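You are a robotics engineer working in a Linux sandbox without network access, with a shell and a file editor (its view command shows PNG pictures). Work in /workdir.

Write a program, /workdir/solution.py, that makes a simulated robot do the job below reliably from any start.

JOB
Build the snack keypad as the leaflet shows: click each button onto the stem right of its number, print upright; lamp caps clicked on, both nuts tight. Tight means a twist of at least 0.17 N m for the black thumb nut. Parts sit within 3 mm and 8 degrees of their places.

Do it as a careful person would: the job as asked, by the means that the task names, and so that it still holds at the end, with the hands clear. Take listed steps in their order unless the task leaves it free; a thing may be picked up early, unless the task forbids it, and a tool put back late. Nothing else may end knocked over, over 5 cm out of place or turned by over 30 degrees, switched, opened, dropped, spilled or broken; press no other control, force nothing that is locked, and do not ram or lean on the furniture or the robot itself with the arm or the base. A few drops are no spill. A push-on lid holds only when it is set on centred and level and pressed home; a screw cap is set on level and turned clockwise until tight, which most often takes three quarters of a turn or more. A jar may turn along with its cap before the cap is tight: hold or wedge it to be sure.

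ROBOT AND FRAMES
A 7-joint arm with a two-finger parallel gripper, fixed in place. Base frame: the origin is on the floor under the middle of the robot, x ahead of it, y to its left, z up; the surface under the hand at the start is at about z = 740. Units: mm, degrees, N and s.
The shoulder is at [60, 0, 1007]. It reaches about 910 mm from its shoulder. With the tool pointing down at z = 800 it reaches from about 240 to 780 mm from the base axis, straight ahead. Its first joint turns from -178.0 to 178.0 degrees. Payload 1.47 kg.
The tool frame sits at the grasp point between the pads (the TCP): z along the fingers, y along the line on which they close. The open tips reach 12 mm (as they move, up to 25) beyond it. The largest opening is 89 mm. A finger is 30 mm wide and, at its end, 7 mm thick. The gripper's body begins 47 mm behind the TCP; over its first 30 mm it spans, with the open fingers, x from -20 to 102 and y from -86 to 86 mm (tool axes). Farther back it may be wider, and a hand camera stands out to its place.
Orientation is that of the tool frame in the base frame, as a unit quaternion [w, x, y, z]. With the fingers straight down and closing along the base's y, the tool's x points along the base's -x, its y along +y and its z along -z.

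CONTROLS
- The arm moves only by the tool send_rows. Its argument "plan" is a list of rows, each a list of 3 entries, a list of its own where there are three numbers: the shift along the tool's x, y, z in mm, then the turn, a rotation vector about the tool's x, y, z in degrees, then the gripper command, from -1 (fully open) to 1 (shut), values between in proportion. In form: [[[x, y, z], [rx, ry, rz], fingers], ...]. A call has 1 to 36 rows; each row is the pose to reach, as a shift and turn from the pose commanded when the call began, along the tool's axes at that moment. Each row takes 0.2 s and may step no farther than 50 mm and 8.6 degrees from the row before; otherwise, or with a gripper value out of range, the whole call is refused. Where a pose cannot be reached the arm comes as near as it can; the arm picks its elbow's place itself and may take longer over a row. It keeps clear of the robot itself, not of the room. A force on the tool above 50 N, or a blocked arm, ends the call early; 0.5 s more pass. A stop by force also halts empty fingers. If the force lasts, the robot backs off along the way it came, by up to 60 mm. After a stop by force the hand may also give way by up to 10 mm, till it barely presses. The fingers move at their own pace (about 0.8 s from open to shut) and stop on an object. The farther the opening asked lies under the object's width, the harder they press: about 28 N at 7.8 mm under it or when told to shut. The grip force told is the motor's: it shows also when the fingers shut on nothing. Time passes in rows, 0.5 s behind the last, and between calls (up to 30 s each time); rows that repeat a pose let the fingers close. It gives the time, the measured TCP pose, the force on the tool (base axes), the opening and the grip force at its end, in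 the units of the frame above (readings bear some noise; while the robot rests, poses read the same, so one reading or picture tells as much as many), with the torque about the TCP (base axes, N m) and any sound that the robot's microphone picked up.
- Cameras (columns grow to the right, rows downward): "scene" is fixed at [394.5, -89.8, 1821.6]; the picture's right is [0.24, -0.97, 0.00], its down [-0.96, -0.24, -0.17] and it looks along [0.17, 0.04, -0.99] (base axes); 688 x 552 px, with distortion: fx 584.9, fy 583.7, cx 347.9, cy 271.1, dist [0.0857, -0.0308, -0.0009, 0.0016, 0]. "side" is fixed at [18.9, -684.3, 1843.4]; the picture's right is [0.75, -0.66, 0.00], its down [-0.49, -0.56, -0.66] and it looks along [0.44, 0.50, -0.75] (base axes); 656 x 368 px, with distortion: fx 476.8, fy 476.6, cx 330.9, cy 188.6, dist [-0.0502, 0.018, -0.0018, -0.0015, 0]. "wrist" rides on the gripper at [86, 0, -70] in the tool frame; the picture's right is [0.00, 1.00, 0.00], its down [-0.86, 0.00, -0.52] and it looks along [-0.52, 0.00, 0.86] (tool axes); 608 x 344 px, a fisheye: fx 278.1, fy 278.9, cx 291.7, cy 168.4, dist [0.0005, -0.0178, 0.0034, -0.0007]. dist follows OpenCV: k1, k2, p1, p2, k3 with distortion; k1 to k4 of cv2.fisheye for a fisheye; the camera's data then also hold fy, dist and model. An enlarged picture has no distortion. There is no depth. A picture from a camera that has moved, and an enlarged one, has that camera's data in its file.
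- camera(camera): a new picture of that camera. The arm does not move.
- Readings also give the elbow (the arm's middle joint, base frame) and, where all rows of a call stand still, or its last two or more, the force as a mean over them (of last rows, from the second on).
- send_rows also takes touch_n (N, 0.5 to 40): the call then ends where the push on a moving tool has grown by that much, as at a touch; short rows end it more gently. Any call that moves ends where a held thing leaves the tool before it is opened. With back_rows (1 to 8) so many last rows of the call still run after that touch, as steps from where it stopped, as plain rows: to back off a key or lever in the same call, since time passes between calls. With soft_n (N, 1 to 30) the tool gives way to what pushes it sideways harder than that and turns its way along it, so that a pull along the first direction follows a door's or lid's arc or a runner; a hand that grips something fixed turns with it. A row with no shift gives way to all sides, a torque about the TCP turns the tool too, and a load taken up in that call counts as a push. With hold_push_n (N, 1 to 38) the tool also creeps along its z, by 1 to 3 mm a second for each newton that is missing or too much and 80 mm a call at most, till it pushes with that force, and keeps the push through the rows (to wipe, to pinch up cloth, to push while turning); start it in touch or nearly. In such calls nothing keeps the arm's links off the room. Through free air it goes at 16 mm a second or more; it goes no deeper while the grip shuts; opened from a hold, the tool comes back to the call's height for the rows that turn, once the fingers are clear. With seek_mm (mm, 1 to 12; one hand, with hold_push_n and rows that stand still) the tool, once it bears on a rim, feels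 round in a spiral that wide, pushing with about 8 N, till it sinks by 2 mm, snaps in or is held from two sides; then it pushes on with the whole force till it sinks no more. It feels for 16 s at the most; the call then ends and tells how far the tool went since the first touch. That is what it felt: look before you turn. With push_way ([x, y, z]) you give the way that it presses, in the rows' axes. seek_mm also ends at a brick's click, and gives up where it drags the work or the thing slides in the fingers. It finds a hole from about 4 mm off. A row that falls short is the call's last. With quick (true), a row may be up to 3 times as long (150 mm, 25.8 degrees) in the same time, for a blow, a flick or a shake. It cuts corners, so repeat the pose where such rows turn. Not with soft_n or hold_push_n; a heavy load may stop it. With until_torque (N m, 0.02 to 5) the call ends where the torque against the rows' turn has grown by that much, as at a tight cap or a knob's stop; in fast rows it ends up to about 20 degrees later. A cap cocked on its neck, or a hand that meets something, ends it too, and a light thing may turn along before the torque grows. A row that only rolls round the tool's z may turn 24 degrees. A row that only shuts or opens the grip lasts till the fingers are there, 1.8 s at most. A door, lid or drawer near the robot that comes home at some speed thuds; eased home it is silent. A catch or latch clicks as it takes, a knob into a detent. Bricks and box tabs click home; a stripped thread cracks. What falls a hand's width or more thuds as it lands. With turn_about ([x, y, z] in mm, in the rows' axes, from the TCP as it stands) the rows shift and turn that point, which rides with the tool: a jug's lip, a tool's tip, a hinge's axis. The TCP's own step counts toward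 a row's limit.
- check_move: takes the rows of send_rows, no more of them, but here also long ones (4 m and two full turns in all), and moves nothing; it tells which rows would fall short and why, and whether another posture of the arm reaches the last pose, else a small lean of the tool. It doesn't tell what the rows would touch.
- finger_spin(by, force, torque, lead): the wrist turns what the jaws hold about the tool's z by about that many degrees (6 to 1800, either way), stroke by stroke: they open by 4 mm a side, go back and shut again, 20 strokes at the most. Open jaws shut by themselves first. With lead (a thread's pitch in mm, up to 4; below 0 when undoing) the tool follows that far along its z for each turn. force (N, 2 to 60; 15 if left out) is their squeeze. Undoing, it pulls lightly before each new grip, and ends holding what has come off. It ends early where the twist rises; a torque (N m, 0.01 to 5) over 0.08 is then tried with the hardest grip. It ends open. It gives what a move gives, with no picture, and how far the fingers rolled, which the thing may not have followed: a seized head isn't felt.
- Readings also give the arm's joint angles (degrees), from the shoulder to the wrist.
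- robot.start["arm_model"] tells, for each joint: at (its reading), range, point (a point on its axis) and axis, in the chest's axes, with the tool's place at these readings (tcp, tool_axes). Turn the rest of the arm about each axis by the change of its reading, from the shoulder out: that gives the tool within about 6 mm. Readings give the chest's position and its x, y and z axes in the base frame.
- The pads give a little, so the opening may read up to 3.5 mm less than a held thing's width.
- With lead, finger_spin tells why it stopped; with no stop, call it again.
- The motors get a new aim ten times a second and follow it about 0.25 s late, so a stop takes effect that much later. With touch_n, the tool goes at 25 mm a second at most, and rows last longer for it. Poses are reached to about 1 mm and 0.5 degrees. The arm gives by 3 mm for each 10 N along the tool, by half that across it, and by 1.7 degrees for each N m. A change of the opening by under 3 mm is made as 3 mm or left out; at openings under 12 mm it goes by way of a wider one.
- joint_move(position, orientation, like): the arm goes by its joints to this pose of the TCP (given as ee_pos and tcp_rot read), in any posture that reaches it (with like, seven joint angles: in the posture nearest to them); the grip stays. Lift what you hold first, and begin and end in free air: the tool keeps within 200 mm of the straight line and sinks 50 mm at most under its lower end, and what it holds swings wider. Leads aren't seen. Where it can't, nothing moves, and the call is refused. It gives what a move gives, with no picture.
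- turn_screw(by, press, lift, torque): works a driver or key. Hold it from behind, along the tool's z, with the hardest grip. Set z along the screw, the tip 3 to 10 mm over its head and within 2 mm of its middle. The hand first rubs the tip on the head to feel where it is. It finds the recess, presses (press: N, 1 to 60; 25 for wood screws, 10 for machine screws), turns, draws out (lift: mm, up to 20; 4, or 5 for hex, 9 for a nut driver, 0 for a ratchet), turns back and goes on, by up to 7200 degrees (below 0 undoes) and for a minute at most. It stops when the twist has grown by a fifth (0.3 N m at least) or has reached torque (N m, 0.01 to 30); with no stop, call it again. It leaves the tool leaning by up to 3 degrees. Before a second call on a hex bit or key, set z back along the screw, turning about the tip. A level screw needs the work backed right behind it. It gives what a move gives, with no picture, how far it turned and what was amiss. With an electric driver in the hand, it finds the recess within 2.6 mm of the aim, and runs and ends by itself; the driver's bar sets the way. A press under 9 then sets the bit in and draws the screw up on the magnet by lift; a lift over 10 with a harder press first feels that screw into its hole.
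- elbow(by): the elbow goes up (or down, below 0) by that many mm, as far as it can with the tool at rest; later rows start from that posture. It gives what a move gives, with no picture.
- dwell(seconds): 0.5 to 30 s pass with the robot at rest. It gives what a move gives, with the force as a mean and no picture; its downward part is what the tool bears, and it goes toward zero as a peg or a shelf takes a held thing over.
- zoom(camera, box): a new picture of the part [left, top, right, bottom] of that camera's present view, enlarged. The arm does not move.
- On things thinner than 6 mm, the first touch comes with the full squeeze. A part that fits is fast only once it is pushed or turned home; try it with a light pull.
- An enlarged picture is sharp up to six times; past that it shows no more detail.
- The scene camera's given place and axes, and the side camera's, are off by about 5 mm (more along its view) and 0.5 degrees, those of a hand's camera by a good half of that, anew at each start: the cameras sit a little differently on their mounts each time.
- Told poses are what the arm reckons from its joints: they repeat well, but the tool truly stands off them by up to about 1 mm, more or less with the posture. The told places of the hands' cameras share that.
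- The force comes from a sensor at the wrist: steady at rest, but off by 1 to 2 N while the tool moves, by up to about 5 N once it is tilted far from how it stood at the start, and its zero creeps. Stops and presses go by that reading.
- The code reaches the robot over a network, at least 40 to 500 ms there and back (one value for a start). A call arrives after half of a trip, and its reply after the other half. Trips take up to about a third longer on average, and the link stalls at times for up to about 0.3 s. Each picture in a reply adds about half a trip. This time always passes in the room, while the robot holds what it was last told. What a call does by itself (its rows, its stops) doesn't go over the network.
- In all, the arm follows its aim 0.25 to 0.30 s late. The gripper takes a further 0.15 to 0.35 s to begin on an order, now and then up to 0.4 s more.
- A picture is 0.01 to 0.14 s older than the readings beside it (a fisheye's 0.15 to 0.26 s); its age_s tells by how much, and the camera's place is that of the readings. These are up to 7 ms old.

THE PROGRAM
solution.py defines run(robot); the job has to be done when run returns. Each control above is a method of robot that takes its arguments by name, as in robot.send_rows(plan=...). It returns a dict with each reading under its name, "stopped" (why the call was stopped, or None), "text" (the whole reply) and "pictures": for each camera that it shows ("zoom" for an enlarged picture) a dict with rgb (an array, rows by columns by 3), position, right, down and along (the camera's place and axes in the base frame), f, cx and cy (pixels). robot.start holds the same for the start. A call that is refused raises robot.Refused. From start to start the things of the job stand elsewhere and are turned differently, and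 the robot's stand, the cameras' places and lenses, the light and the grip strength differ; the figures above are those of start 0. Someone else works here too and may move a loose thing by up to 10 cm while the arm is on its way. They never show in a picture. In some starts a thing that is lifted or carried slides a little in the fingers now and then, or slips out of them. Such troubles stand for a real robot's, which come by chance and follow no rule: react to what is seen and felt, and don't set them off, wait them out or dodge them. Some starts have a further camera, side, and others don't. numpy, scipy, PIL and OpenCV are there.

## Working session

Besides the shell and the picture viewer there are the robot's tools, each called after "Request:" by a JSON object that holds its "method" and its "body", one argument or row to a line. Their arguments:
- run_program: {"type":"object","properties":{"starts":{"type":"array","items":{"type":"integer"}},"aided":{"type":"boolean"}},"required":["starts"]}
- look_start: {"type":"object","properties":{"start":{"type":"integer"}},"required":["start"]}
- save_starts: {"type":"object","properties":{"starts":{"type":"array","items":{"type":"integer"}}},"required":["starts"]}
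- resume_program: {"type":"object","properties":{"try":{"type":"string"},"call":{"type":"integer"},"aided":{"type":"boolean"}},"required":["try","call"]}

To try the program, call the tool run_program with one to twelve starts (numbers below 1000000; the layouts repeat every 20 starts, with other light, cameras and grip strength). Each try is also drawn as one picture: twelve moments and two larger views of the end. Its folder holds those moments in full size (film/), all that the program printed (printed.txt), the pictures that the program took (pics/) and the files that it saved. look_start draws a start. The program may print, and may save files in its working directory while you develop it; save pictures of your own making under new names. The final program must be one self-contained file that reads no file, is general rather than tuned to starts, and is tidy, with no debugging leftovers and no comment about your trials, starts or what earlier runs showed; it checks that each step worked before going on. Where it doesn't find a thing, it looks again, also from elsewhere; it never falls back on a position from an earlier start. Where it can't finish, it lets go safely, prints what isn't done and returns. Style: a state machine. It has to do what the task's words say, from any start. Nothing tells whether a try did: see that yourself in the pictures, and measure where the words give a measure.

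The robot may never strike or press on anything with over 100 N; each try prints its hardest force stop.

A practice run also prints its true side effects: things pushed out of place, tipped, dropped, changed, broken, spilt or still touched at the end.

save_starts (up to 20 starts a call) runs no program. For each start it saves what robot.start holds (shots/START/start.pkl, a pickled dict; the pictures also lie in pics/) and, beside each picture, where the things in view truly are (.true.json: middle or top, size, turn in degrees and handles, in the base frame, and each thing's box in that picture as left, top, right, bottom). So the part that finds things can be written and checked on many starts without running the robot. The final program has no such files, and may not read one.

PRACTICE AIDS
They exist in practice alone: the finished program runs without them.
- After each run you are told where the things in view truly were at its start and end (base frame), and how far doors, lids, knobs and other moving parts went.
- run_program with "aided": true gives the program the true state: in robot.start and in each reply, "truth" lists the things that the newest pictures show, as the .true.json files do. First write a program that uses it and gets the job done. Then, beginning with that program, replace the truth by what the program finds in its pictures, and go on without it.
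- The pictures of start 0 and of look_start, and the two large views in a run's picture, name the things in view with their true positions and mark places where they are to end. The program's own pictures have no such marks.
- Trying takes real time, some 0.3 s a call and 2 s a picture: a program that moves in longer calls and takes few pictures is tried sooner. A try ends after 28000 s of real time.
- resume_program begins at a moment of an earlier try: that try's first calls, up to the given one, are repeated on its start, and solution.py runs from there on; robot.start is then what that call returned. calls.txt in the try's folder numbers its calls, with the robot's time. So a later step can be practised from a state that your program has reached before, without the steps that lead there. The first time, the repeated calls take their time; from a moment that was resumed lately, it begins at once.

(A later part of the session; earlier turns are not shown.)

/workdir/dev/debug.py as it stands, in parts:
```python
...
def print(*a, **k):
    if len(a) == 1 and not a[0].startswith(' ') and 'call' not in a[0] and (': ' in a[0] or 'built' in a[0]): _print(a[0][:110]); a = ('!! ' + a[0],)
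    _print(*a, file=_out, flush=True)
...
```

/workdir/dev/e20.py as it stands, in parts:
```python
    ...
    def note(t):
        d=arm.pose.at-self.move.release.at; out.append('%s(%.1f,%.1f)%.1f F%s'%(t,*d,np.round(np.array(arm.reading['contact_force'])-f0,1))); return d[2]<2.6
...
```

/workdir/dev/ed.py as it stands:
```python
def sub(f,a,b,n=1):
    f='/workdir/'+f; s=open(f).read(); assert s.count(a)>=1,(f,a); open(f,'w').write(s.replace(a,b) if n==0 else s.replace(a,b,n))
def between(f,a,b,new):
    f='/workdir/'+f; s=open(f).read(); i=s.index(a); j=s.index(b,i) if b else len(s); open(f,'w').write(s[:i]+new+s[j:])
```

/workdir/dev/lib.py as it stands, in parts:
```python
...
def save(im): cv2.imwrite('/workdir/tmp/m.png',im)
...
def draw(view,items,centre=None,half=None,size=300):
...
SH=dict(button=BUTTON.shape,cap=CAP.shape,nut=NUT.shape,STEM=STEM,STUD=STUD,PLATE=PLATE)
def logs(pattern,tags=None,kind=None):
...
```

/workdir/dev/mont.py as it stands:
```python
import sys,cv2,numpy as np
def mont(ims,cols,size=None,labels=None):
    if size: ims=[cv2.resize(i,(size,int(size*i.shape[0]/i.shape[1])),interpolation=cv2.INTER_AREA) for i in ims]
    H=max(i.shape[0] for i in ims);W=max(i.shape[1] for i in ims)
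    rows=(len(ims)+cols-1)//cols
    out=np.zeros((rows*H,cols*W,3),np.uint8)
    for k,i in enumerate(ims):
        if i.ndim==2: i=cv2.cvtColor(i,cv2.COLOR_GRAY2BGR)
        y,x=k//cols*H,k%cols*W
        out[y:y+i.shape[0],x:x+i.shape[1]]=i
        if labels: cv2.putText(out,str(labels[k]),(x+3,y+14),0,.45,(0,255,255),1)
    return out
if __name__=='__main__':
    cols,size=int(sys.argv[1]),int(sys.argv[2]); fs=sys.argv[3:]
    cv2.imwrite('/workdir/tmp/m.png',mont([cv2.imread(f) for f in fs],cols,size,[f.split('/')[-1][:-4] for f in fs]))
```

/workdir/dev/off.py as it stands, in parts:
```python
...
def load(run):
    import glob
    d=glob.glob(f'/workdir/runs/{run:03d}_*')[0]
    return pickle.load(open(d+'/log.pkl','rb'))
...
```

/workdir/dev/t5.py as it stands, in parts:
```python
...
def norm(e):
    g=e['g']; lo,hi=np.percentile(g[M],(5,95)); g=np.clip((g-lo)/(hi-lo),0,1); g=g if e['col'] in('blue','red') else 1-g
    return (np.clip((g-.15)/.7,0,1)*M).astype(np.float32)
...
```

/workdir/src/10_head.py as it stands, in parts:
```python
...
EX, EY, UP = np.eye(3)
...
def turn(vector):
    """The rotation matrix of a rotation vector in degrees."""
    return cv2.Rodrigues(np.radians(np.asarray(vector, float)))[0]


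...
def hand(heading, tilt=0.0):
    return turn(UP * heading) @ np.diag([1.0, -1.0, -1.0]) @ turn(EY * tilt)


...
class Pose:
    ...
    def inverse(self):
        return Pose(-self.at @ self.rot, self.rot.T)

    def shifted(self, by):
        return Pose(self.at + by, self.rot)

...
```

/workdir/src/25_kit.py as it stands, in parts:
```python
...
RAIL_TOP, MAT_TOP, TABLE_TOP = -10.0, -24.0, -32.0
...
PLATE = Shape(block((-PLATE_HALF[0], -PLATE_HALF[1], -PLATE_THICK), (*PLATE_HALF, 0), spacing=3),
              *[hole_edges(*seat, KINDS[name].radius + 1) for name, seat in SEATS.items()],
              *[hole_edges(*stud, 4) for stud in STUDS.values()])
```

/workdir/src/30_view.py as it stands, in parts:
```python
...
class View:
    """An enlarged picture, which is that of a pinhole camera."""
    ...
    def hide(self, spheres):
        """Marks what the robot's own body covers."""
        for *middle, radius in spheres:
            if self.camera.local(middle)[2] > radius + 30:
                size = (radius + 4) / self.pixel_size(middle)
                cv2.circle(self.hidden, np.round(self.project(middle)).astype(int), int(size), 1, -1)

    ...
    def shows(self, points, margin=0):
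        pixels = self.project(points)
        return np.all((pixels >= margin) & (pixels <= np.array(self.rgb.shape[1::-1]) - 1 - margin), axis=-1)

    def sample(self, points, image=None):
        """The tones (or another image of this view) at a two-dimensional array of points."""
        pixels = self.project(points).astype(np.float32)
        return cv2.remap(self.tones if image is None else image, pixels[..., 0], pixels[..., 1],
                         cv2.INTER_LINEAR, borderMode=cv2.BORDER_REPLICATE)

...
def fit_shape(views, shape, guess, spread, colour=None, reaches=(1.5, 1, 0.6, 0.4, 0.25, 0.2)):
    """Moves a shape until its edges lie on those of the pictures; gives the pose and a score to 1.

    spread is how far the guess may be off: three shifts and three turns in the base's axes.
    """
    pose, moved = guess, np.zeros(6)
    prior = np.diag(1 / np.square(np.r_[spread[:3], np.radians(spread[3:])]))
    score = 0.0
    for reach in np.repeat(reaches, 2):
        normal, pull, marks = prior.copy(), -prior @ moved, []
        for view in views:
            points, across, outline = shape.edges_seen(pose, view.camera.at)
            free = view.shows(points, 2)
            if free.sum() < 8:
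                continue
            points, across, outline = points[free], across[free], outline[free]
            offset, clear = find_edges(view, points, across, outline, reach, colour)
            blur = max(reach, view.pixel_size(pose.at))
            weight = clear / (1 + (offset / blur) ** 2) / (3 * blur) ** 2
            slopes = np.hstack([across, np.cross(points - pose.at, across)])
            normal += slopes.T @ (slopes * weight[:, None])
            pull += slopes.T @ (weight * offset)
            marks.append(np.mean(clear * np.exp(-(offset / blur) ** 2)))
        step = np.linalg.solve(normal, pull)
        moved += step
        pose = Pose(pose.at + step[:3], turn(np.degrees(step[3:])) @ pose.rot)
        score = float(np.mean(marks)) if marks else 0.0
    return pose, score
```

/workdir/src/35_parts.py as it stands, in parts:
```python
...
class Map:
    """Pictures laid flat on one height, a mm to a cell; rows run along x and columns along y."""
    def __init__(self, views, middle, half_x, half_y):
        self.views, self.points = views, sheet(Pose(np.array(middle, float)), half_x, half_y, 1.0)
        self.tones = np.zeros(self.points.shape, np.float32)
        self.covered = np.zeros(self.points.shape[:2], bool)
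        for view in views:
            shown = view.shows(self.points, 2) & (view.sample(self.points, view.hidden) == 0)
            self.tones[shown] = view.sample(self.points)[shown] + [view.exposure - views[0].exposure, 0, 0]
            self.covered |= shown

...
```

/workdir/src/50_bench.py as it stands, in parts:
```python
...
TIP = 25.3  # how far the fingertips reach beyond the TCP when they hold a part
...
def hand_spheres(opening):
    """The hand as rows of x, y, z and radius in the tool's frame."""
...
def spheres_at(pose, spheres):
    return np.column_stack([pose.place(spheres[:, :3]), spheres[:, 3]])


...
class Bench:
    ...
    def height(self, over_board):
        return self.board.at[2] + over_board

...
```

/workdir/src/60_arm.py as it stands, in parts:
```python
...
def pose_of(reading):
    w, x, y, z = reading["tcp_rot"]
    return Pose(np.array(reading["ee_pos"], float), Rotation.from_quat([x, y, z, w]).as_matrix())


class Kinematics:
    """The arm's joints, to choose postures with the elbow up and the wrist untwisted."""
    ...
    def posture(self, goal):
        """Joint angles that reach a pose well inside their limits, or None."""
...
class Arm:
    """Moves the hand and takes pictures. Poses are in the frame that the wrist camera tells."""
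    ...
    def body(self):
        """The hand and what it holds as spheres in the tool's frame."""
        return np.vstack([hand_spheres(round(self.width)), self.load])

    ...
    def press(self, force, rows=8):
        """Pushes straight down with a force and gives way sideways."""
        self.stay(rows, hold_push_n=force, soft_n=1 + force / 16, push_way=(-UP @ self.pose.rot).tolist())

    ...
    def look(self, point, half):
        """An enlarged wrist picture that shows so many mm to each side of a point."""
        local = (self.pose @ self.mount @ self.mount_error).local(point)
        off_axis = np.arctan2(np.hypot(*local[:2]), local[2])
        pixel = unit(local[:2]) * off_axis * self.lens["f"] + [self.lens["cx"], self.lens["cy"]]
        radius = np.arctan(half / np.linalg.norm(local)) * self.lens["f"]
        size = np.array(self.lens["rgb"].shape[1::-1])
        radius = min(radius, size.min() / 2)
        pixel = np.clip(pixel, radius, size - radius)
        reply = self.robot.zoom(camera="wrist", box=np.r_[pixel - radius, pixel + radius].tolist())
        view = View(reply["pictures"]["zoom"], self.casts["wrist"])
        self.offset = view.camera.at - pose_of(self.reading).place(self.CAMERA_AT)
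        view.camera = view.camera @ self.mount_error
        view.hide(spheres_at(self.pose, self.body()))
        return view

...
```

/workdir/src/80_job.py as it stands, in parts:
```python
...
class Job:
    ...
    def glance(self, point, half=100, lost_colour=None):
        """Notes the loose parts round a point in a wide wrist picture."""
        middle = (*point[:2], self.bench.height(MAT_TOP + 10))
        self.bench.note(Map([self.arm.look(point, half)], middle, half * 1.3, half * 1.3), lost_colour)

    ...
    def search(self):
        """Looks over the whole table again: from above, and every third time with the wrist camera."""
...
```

View /workdir/runs/021_start141/film.png

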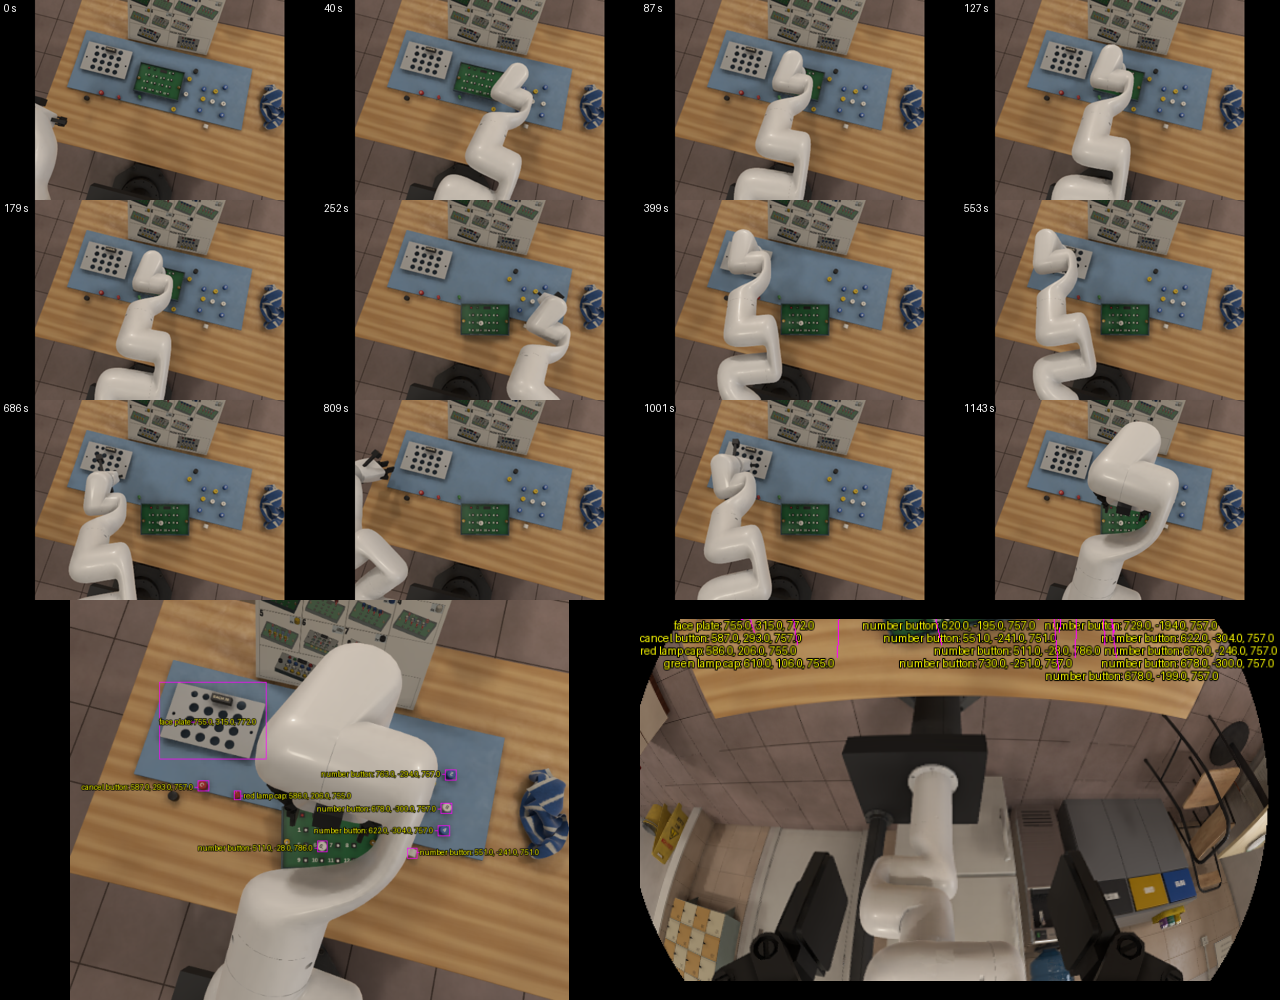

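```bash
cd /workdir
grep -B3 -A3 "score 0.13\|STEM.*score 0.46\|STUD.*score 0.46" runs/020*/dbg.txt runs/021*/dbg.txt | cut -c1-170
cat > dev/t22.py <<'E'
from lib import *
for s in range(20):
    st=pickle.load(open(f'/workdir/shots/{s}/start.pkl','rb'))
    tr=[t for f in glob.glob(f'/workdir/shots/{s}/pics/*scene*.true.json') for t in (lambda j: j['things'] if isinstance(j,dict) else j)(json.load(open(f)))]
    p=[t for t in tr if 'plate' in str(t)][0]
    m=p.get('middle'); K=Kinematics(st)
    out=[]
    for tilt in (10,20,25,30,35,40):
        rot=hand(0,tilt); ok=''
        for base in (np.array([m[0],m[1],765.]),np.array([m[0]-45,m[1]-285,782.])):
            g=Pose(base+[44,-8,2.4]-rot@[-15,0,TIP],rot)
            ok+=''.join('+' if K.posture(g.shifted(UP*r+EX*d)) is not None else '-' for r,d in((0,0),(65,0),(65,10)))+' '
        out.append(f'{tilt}:{ok}')
    print(s,m,np.round(K.shoulder),*out)
E
cd dev && python3 t22.py
```

```text
runs/020_start141/dbg.txt-   held [-3.9  0.  25.9] lean170.1 yaw60 ax2 w 21.6 q [ 30.  28.  -1. 106.  -2.  36.   7.]
runs/020_start141/dbg.txt-align [['C']] call 134 t=221
runs/020_start141/dbg.txt-   hold OK [-0.54 -0.11 -0.  ] tip 0.5 m 0.82 dyaw 1.5
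runs/020_start141/dbg.txt:   fit align STEM [ 0.23  0.99 -0.  ] [-0.  0. -0.] score 0.46 None
runs/020_start141/dbg.txt-   release [766.  -27.8 811.4] lean170.1 yaw58 ax56 offset [ 1.12 -0.44  0.2 ]
runs/020_start141/dbg.txt-click [['C']] call 137 t=227
runs/020_start141/dbg.txt-     138 send_rows {'touch_n': 4} [764.8, -27.2, 826.9] F [-0.2, -0.1, -1.2] T [0.02, -0.06, 0.01] w 21.6   
--
runs/020_start141/dbg.txt-   held [ 0.4 -0.  23.1] lean179.9 yaw-36 ax65 w 21.6 q [-27.  41.  -1.  81.   1.  57.  22.]
runs/020_start141/dbg.txt-align [['4']] call 254 t=413
runs/020_start141/dbg.txt-   hold OK [ 0.11 -0.06 -0.  ] tip 1.0 m 0.79 dyaw 0.1
runs/020_start141/dbg.txt:   fit align STEM [ 0.51  0.31 -0.  ] [-0.  0. -0.] score 0.13 None
runs/020_start141/dbg.txt-   release [730.7 -27.6 808.3] lean179.9 yaw-36 ax-101 offset [0.65 0.42 0.18]
runs/020_start141/dbg.txt-click [['4']] call 256 t=415
runs/020_start141/dbg.txt-     257 send_rows {'touch_n': 4} [730.1, -28.0, 824.6] F [-0.3, 0.2, -0.7] T [-0.05, -0.07, -0.01] w 21.6   Traceback (most recent call last):
  File "/workdir/dev/t22.py", line 10, in <module>
    for base in (np.array([m[0],m[1],765.]),np.array([m[0]-45,m[1]-285,782.])):
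                           ~^^^
TypeError: 'NoneType' object is not subscriptable
```

```bash
cd /workdir/dev && head -c 500 ../shots/0/pics/*scene*.true.json; cat > t23.py <<'E'
from lib import *
L=logs('020_start141',['align'])
ims=[draw(e['views'][0],[(SH[e['kind']],e['pose'])],e['pose'].at+UP*15,36,360) for e in L[2:8]]
save(mont(ims,3))
E
python3 t23.py; cat mont.py
```

```text
{"time_s": 0.0, "things": [{"name": "face plate", "centre": [705.0, 265.0, 772.0], "size": [230.0, 150.0, 20.0], "yaw": -90.0, "tilt": 0, "foot_top_z": [762.0, 782.0], "box": [129, 112, 272, 217]}, {"name": "number button", "centre": [679.0, -244.0, 757.0], "size": [22.0, 22.0, 19.0], "yaw": -115.0, "tilt": 0, "foot_top_z": [748.0, 767.0], "box": [458, 236, 472, 250]}, {"name": "number button", "centre": [697.0, -396.0, 757.0], "size": [22.0, 22.0, 19.0], "yaw": 30.0, "tilt": 0, "foot_top_z": [7import sys,cv2,numpy as np
def mont(ims,cols,size=None,labels=None):
    if size: ims=[cv2.resize(i,(size,int(size*i.shape[0]/i.shape[1])),interpolation=cv2.INTER_AREA) for i in ims]
    H=max(i.shape[0] for i in ims);W=max(i.shape[1] for i in ims)
    rows=(len(ims)+cols-1)//cols
    out=np.zeros((rows*H,cols*W,3),np.uint8)
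    for k,i in enumerate(ims):
        if i.ndim==2: i=cv2.cvtColor(i,cv2.COLOR_GRAY2BGR)
        y,x=k//cols*H,k%cols*W
        out[y:y+i.shape[0],x:x+i.shape[1]]=i
        if labels: cv2.putText(out,str(labels[k]),(x+3,y+14),0,.45,(0,255,255),1)
    return out
if __name__=='__main__':
    cols,size=int(sys.argv[1]),int(sys.argv[2]); fs=sys.argv[3:]
    cv2.imwrite('/workdir/tmp/m.png',mont([cv2.imread(f) for f in fs],cols,size,[f.split('/')[-1][:-4] for f in fs]))
```

View /workdir/tmp/m.png

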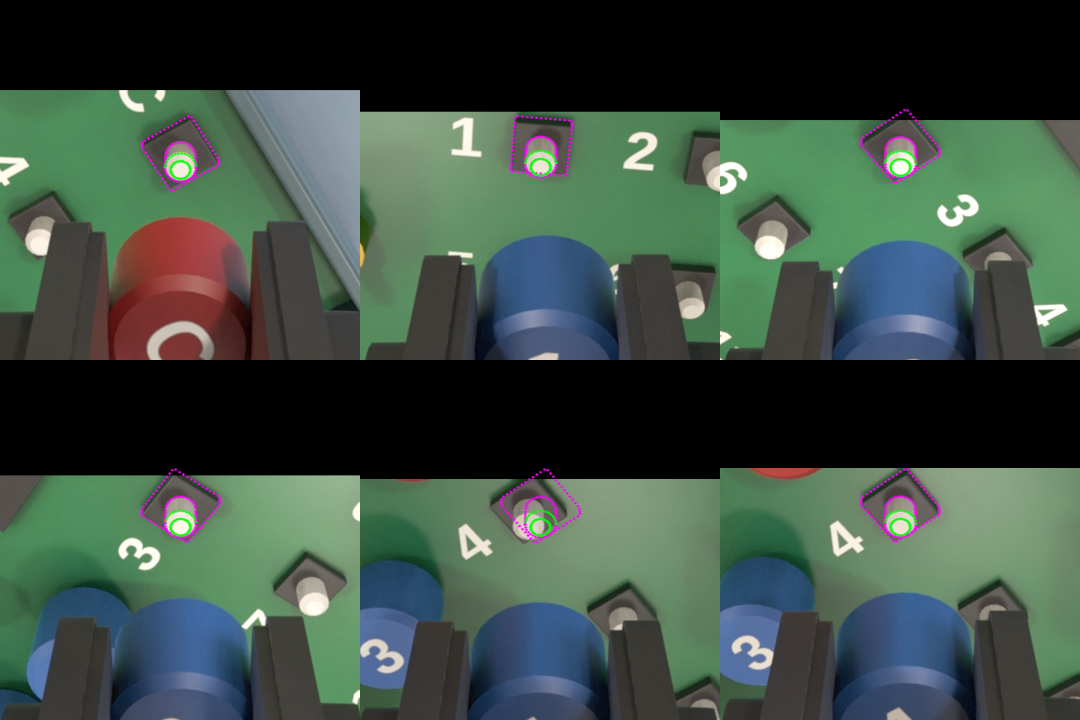

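```bash
cd /workdir && cat > dev/t24.py <<'E'
import re,glob,numpy as np
for f in sorted(glob.glob('/workdir/runs/020*/dbg.txt')):
    C={int(l.split()[0]):(l.split()[3],float(l.split()[1])) for l in open(f.replace('dbg','calls')) if l[0].isdigit()}
    L=open(f).read().split('\n'); R={}
    for i,l in enumerate(L):
        if l.startswith('align'):
            n=int(l.split()[-2]); k=n+1
            while C[k][0]!='zoom': k+=1
            m=[x for x in L[i:i+5] if 'fit align' in x]
            if m:
                v=[float(x) for x in re.search(r'\[(.*?)\]',m[0])[1].split()]
                R.setdefault(C[k-1][0],[]).append('(%.1f,%.1f|%s)'%(v[0],v[1],m[0].split()[-2]))
    for k,v in R.items(): print(f[-16:-8],k,*v)
E
python3 dev/t24.py
cd dev; sed -i "s/m=p.get('middle')/m=p['centre']/" t22.py; python3 t22.py
```

```text
start141 send_rows (-0.3,0.9|0.78) (-0.3,0.9|0.68) (0.2,1.0|0.46) (-0.3,0.8|0.66) (0.0,1.1|0.61) (0.3,0.1|0.61) (0.1,0.4|0.64) (0.5,-0.1|0.65) (0.7,-0.1|0.64) (-0.0,0.1|0.66) (0.4,-0.2|0.67) (0.5,-0.1|0.69) (0.5,-0.2|0.68) (0.8,0.2|0.62)
start141 joint_move (0.5,0.3|0.13) (0.4,-0.0|0.66) (0.3,0.8|0.59) (0.6,-0.2|0.68)
start145 joint_move (1.0,-0.8|0.71) (0.5,-0.7|0.68) (-0.2,-1.1|0.66) (0.3,0.1|0.58) (-0.0,1.2|0.70) (1.0,0.1|0.67)
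start145 send_rows (0.9,-0.1|0.64) (-0.1,-0.5|0.65) (-0.2,-0.4|0.66) (0.9,0.1|0.65) (0.1,0.0|0.69) (-0.1,-0.3|0.66) (0.9,0.1|0.67) (0.6,0.5|0.67) (0.4,-0.1|0.70) (-0.2,0.0|0.68) (1.3,-0.1|0.70) (-0.4,-0.3|0.70)
start148 joint_move (0.0,0.5|0.78) (0.1,0.4|0.68) (0.0,0.3|0.69) (0.1,-0.2|0.73) (0.2,-0.1|0.73) (0.6,-0.1|0.71) (0.1,0.1|0.57) (0.3,0.6|0.72)
start148 send_rows (-0.1,0.2|0.72) (-0.1,0.1|0.72) (0.1,0.1|0.67) (-0.0,0.3|0.70) (0.1,0.1|0.67) (0.2,0.2|0.73) (0.2,-0.0|0.68) (0.3,0.4|0.68) (0.3,-0.1|0.71)
start152 joint_move (-0.3,-0.7|0.79) (-0.1,-0.1|0.68) (0.1,0.1|0.59) (0.1,-0.9|0.71) (-0.3,-0.5|0.70) (-0.2,-0.1|0.72) (-0.2,-0.7|0.71) (0.1,0.2|0.73) (0.6,-0.3|0.69)
start152 send_rows (-0.2,0.1|0.71) (0.0,-0.4|0.70) (0.4,-0.4|0.69) (-0.4,-0.1|0.71) (-0.1,-0.1|0.69) (-0.1,-0.1|0.69) (0.1,-0.3|0.71) (-0.0,-0.4|0.72) (0.2,-0.3|0.74)
0 [705.0, 265.0, 772.0] [  60.   -0. 1007.] 10:++- +++  20:+++ +++  25:+++ +++  30:+++ +++  35:+++ +++  40:+++ +++ 
1 [755.0, 315.0, 772.0] [  60.    0. 1007.] 10:--- +++  20:--- +++  25:--- +++  30:+++ +++  35:+++ +++  40:+++ +++ 
2 [655.0, 265.0, 772.0] [  60.   -0. 1007.] 10:+++ +++  20:+++ +++  25:+++ +++  30:+++ +++  35:+++ +++  40:+++ +++ 
3 [655.0, 115.0, 772.0] [  60.   -0. 1007.] 10:+++ +++  20:+++ +++  25:+++ +++  30:+++ +++  35:+++ +++  40:+++ +++ 
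4 [655.0, 215.0, 772.0] [  60.   -0. 1007.] 10:+++ +++  20:+++ +++  25:+++ +++  30:+++ +++  35:+++ +++  40:+++ +++ 
5 [655.0, 215.0, 772.0] [  60.    0. 1007.] 10:+++ +++  20:+++ +++  25:+++ +++  30:+++ +++  35:+++ +++  40:+++ +++ 
6 [705.0, 315.0, 772.0] [  60.    0. 1007.] 10:--- +++  20:+++ +++  25:+++ +++  30:+++ +++  35:+++ +++  40:+++ +++ 
7 [655.0, 215.0, 772.0] [  60.    0. 1007.] 10:+++ +++  20:+++ +++  25:+++ +++  30:+++ +++  35:+++ +++  40:+++ +++ 
8 [655.0, 365.0, 772.0] [  60.    0. 1007.] 10:++- +++  20:+++ +++  25:+++ +++  30:+++ +++  35:+++ +++  40:+++ +++ 
9 [655.0, 215.0, 772.0] [  60.   -0. 1007.] 10:+++ +++  20:+++ +++  25:+++ +++  30:+++ +++  35:+++ +++  40:+++ +++ 
10 [655.0, 215.0, 772.0] [  60.   -0. 1007.] 10:+++ +++  20:+++ +++  25:+++ +++  30:+++ +++  35:+++ +++  40:+++ +++ 
11 [705.0, 265.0, 772.0] [  60.    0. 1007.] 10:++- +++  20:+++ +++  25:+++ +++  30:+++ +++  35:+++ +++  40:+++ +++ 
12 [655.0, 215.0, 772.0] [  60.   -0. 1007.] 10:+++ +++  20:+++ +++  25:+++ +++  30:+++ +++  35:+++ +++  40:+++ +++ 
13 [705.0, 315.0, 772.0] [  60.    0. 1007.] 10:--- +++  20:+++ +++  25:+++ +++  30:+++ +++  35:+++ +++  40:+++ +++ 
14 [655.0, 315.0, 772.0] [  60.    0. 1007.] 10:+++ +++  20:+++ +++  25:+++ +++  30:+++ +++  35:+++ +++  40:+++ +++ 
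15 [655.0, 315.0, 772.0] [  60.    0. 1007.] 10:+++ +++  20:+++ +++  25:+++ +++  30:+++ +++  35:+++ +++  40:+++ +++ 
16 [705.0, 265.0, 772.0] [  60.   -0. 1007.] 10:++- +++  20:+++ +++  25:+++ +++  30:+++ +++  35:+++ +++  40:+++ +++ 
17 [705.0, 165.0, 772.0] [  60.    0. 1007.] 10:+++ +++  20:+++ +++  25:+++ +++  30:+++ +++  35:+++ +++  40:+++ +++ 
18 [655.0, 315.0, 772.0] [  60.    0. 1007.] 10:+++ +++  20:+++ +++  25:+++ +++  30:+++ +++  35:+++ +++  40:+++ +++ 
19 [705.0, 315.0, 772.0] [  60.    0. 1007.] 10:--- +++  20:+++ +++  25:+++ +++  30:+++ +++  35:+++ +++  40:+++ +++ 
```

```bash
cd /workdir/dev && cat > t25.py <<'E'
from lib import *
L=logs('020*',['find_plate','lift_plate','lay_plate','verify_plate'])
seen={}
ims=[]
for e in L:
    k=(e['run'],e['tag']); seen[k]=seen.get(k,0)+1
    if seen[k]>1: continue
    def m(p,r): return fit_shape(e['views'],PLATE,p,(0.01,)*6,reaches=(r,))[1]
    p=e['pose']
    print(e['run'][-3:],e['tag'].ljust(12),*['r%.1f:'%r+' '.join('%.2f'%m(p.shifted(d),r) for d in (0*EX,EX*3,EX*8,UP*5,UP*12,EY*38)) for r in (0.5,1)], 'dz %.1f'%(p.at[2]-e['guess'].at[2]))
    if e['run'][-3:]=='145' and e['tag'] in('lay_plate','verify_plate','lift_plate'): ims+=[draw(v,[(PLATE,p)],size=480) for v in e['views']]
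save(mont(ims[::2]+ims[1::2],3))
E
python3 t25.py
```

```text
141 find_plate   r0.5:0.82 0.38 0.23 0.42 0.22 0.53 r1.0:0.84 0.33 0.21 0.39 0.19 0.54 dz 1.6
141 lift_plate   r0.5:0.43 0.20 0.13 0.15 0.11 0.34 r1.0:0.50 0.25 0.16 0.21 0.13 0.40 dz -0.0
145 find_plate   r0.5:0.82 0.34 0.22 0.41 0.22 0.51 r1.0:0.85 0.31 0.21 0.40 0.20 0.54 dz 1.0
145 lift_plate   r0.5:0.63 0.24 0.18 0.24 0.16 0.44 r1.0:0.71 0.30 0.23 0.28 0.19 0.50 dz -0.0
145 lay_plate    r0.5:0.48 0.27 0.24 0.20 0.15 0.32 r1.0:0.53 0.31 0.28 0.23 0.18 0.37 dz -0.8
145 verify_plate r0.5:0.60 0.32 0.27 0.38 0.28 0.41 r1.0:0.63 0.37 0.32 0.39 0.39 0.45 dz 0.5
148 find_plate   r0.5:0.86 0.36 0.23 0.42 0.22 0.55 r1.0:0.88 0.33 0.22 0.41 0.20 0.57 dz 1.4
148 lift_plate   r0.5:0.60 0.22 0.16 0.22 0.11 0.41 r1.0:0.69 0.29 0.20 0.26 0.18 0.48 dz -0.0
148 lay_plate    r0.5:0.46 0.22 0.20 0.20 0.14 0.30 r1.0:0.51 0.27 0.23 0.22 0.17 0.35 dz 0.6
148 verify_plate r0.5:0.55 0.30 0.23 0.36 0.26 0.37 r1.0:0.59 0.34 0.26 0.38 0.40 0.41 dz 1.0
152 find_plate   r0.5:0.80 0.34 0.21 0.40 0.21 0.54 r1.0:0.83 0.32 0.20 0.39 0.19 0.55 dz 1.7
152 lift_plate   r0.5:0.64 0.22 0.17 0.21 0.10 0.43 r1.0:0.69 0.27 0.20 0.25 0.13 0.48 dz -0.0
152 lay_plate    r0.5:0.44 0.20 0.19 0.17 0.12 0.31 r1.0:0.48 0.24 0.23 0.21 0.15 0.35 dz -0.1
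152 verify_plate r0.5:0.57 0.30 0.23 0.36 0.23 0.39 r1.0:0.61 0.35 0.28 0.40 0.34 0.43 dz 1.2
```

View /workdir/tmp/m.png

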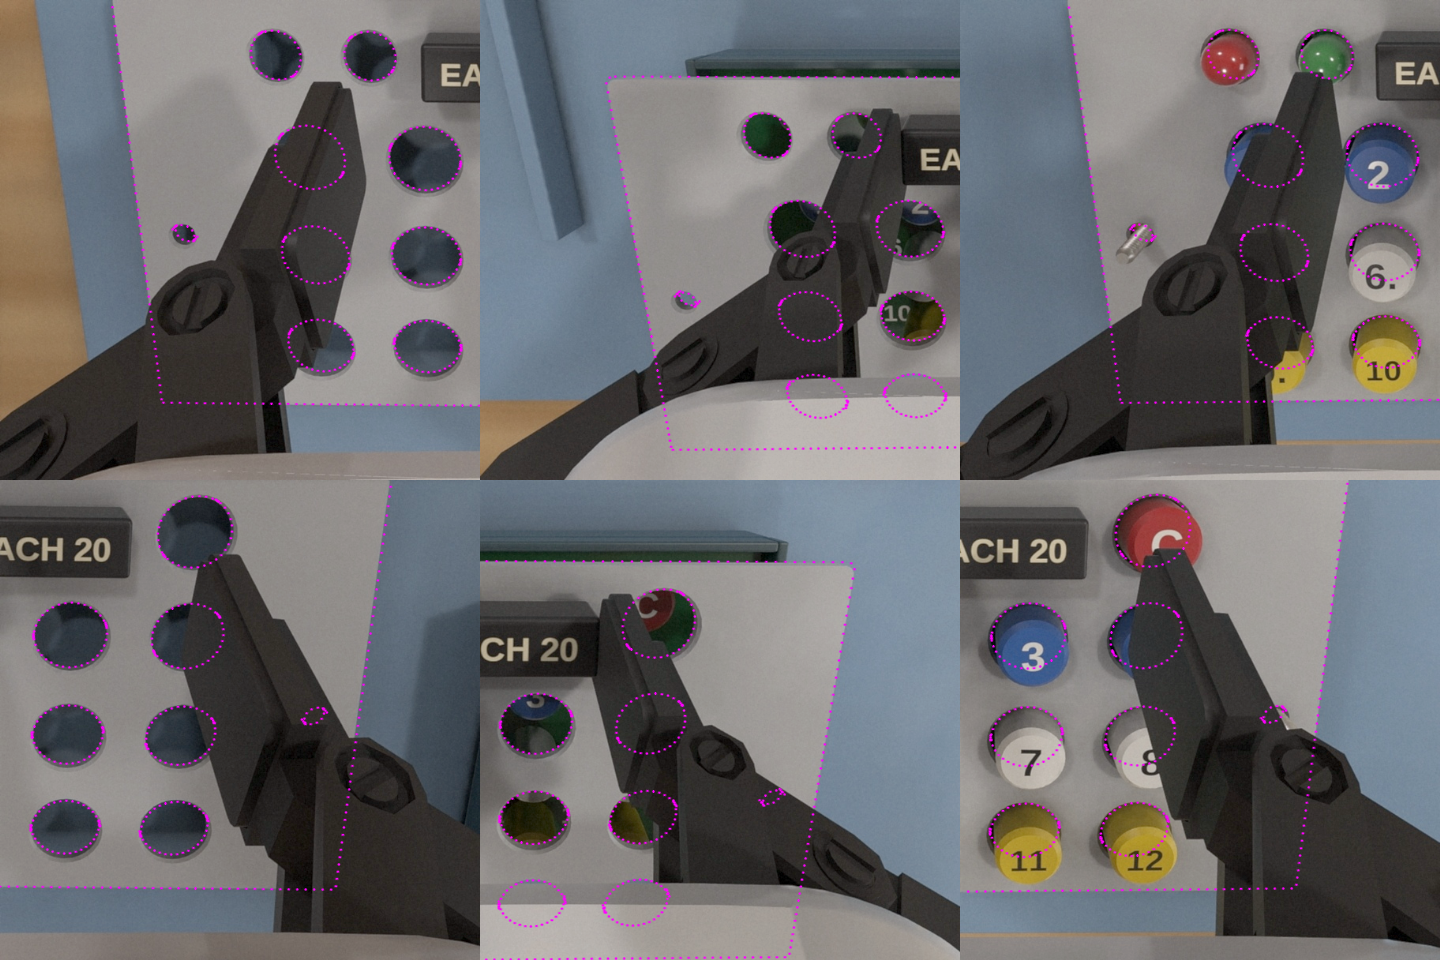

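```bash
cd /workdir && cat > dev/p1.py <<'E'
import sys; sys.path.insert(0,'/workdir/dev')
from ed import *
# ---- views
sub('src/30_view.py','''    def sample(self, points, image=None):''','''    def shows_past_hand(self, points):
        return self.shows(points, 2) & (self.sample(np.atleast_3d(points.T).T, self.hidden).squeeze() == 0)

    def sample(self, points, image=None):''')
sub('src/30_view.py','''            free = view.shows(points, 2)
''','''            free = view.shows(points, 2) if colour else view.shows_past_hand(points)
''')
sub('src/30_view.py','''(self.sample(np.atleast_3d(points.T).T, self.hidden).squeeze() == 0)''','''(self.sample(np.array(points, ndmin=3), self.hidden).squeeze() == 0)''')
sub('src/35_parts.py','''view.shows(self.points, 2) & (view.sample(self.points, view.hidden) == 0)''','''view.shows_past_hand(self.points)''')
sub('src/60_arm.py','''        view.hide(spheres_at(self.pose, self.body()))
        return view''','''        view.hide(spheres_at(self.pose, hand_spheres(round(self.width))))
        return view''')
sub('src/80_job.py','''        middle = (*point[:2], self.bench.height(MAT_TOP + 10))
        self.bench.note(Map([self.arm.look(point, half)], middle, half * 1.3, half * 1.3), lost_colour)''','''        view, middle = self.arm.look(point, half), (*point[:2], self.bench.height(MAT_TOP + 10))
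        view.hide(spheres_at(self.arm.pose, self.arm.load))
        self.bench.note(Map([view], middle, half * 1.3, half * 1.3), lost_colour)''')
E
python3 dev/p1.py; cd dev; cat > t26.py <<'E'
from lib import *
st=pickle.load(open('/workdir/shots/0/start.pkl','rb'))
mount=Pose(Arm.CAMERA_AT,pose_of(st).rot.T@View(st['pictures']['wrist']).camera.rot)
L=logs('020*',['lift_plate','lay_plate','verify_plate'])
seen={};ims=[]
for e in L:
    k=(e['run'],e['tag']); seen[k]=seen.get(k,0)+1
    if seen[k]>(9 if e['run'][-1]=='1' else 1): continue
    for v in e['views']: v.hide(spheres_at(v.camera@mount.inverse(),hand_spheres(dict(lift_plate=64,lay_plate=52,verify_plate=56)[e['tag']])))
    def m(p): 
        q,s=fit_shape(e['views'],PLATE,p,(2,2,2,1,3,1),reaches=(3,2,1,.6,.4)); return '%.2f/%.1f'%(s,np.linalg.norm(q.at-e['pose'].at))
    p=e['pose']
    print(e['run'][-3:],e['tag'].ljust(12),*[m(p.shifted(d)) for d in (0*EX,EX*3,EX*8,UP*5,UP*12,EY*38,EX*36)],*[m(p@Pose(np.array([55,0,8.]),turn(EY*a))@Pose(-np.array([55,0,8.]))) for a in (-3,-6,-10)])
    if e['run'][-3:]=='145':
        for v in e['views'][:1]:
            v.rgb=v.rgb.copy(); v.rgb[v.hidden>0,0]//=3; ims.append(draw(v,[],size=400))
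save(mont(ims,3))
E
python3 t26.py
```

```text
141 lift_plate   0.60/3.5 0.61/3.5 0.61/3.3 0.60/3.3 0.32/4.4 0.40/37.8 0.44/34.8 0.61/3.7 0.61/3.9 0.21/11.3
141 lift_plate   0.75/0.5 0.75/0.4 0.75/0.3 0.74/0.3 0.64/0.6 0.49/37.9 0.47/35.5 0.76/0.5 0.76/0.6 0.20/9.2
141 lift_plate   0.67/4.8 0.67/4.7 0.67/4.6 0.66/4.5 0.19/6.6 0.41/37.8 0.46/34.4 0.68/4.9 0.69/5.0 0.22/11.6
141 lift_plate   0.76/1.8 0.76/1.7 0.76/1.7 0.75/1.6 0.55/0.0 0.53/38.1 0.50/35.2 0.76/1.9 0.77/2.0 0.22/10.5
141 lift_plate   0.78/0.3 0.78/0.4 0.78/0.4 0.77/0.5 0.71/0.8 0.51/37.9 0.48/35.8 0.79/0.3 0.78/0.2 0.21/8.9
141 lift_plate   0.74/3.0 0.74/2.9 0.74/2.8 0.73/2.8 0.28/2.2 0.48/38.0 0.48/34.9 0.75/3.1 0.75/3.2 0.21/11.2
141 lift_plate   0.52/4.0 0.52/3.9 0.51/3.6 0.46/1.8 0.37/4.7 0.37/37.9 0.42/35.0 0.52/4.2 0.52/4.7 0.20/11.1
141 lift_plate   0.79/1.2 0.80/1.1 0.79/1.1 0.78/1.0 0.68/0.7 0.53/38.1 0.48/35.3 0.80/1.2 0.81/1.3 0.21/9.9
141 lift_plate   0.72/2.6 0.72/2.5 0.72/2.5 0.71/2.4 0.46/0.6 0.48/38.0 0.48/35.1 0.73/2.7 0.73/2.8 0.22/11.1
145 lift_plate   0.80/0.6 0.80/0.5 0.80/0.4 0.78/0.4 0.31/7.7 0.55/37.9 0.49/35.5 0.80/0.6 0.35/3.0 0.21/9.3
145 lay_plate    0.53/0.2 0.52/0.2 0.25/3.4 0.49/0.5 0.29/9.2 0.38/38.2 0.34/34.4 0.38/0.9 0.37/7.7 0.32/9.0
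145 verify_plate 0.71/0.2 0.71/0.2 0.32/4.1 0.70/0.4 0.40/9.8 0.47/37.9 0.43/35.7 0.65/0.4 0.40/3.8 0.27/10.0
148 lift_plate   0.76/0.5 0.76/0.5 0.76/0.4 0.74/0.4 0.35/4.7 0.54/38.1 0.47/35.4 0.77/0.6 0.36/2.7 0.20/9.1
148 lay_plate    0.52/0.1 0.52/0.1 0.19/5.6 0.46/1.0 0.28/7.1 0.33/38.1 0.36/34.5 0.41/0.6 0.30/5.4 0.37/10.4
148 verify_plate 0.69/0.2 0.69/0.3 0.51/0.8 0.69/0.4 0.45/9.5 0.45/38.0 0.41/35.9 0.65/0.3 0.41/3.8 0.26/9.9
152 lift_plate   0.80/0.3 0.80/0.2 0.80/0.1 0.79/0.2 0.44/3.2 0.56/38.0 0.49/35.6 0.80/0.3 0.45/1.4 0.20/9.2
152 lay_plate    0.49/0.1 0.50/0.1 0.18/6.4 0.46/0.4 0.31/6.3 0.33/38.1 0.36/34.9 0.48/0.3 0.30/5.8 0.36/10.3
152 verify_plate 0.70/0.1 0.70/0.2 0.26/5.6 0.69/0.3 0.46/9.1 0.45/38.1 0.40/35.8 0.66/0.1 0.37/3.8 0.23/9.6
```

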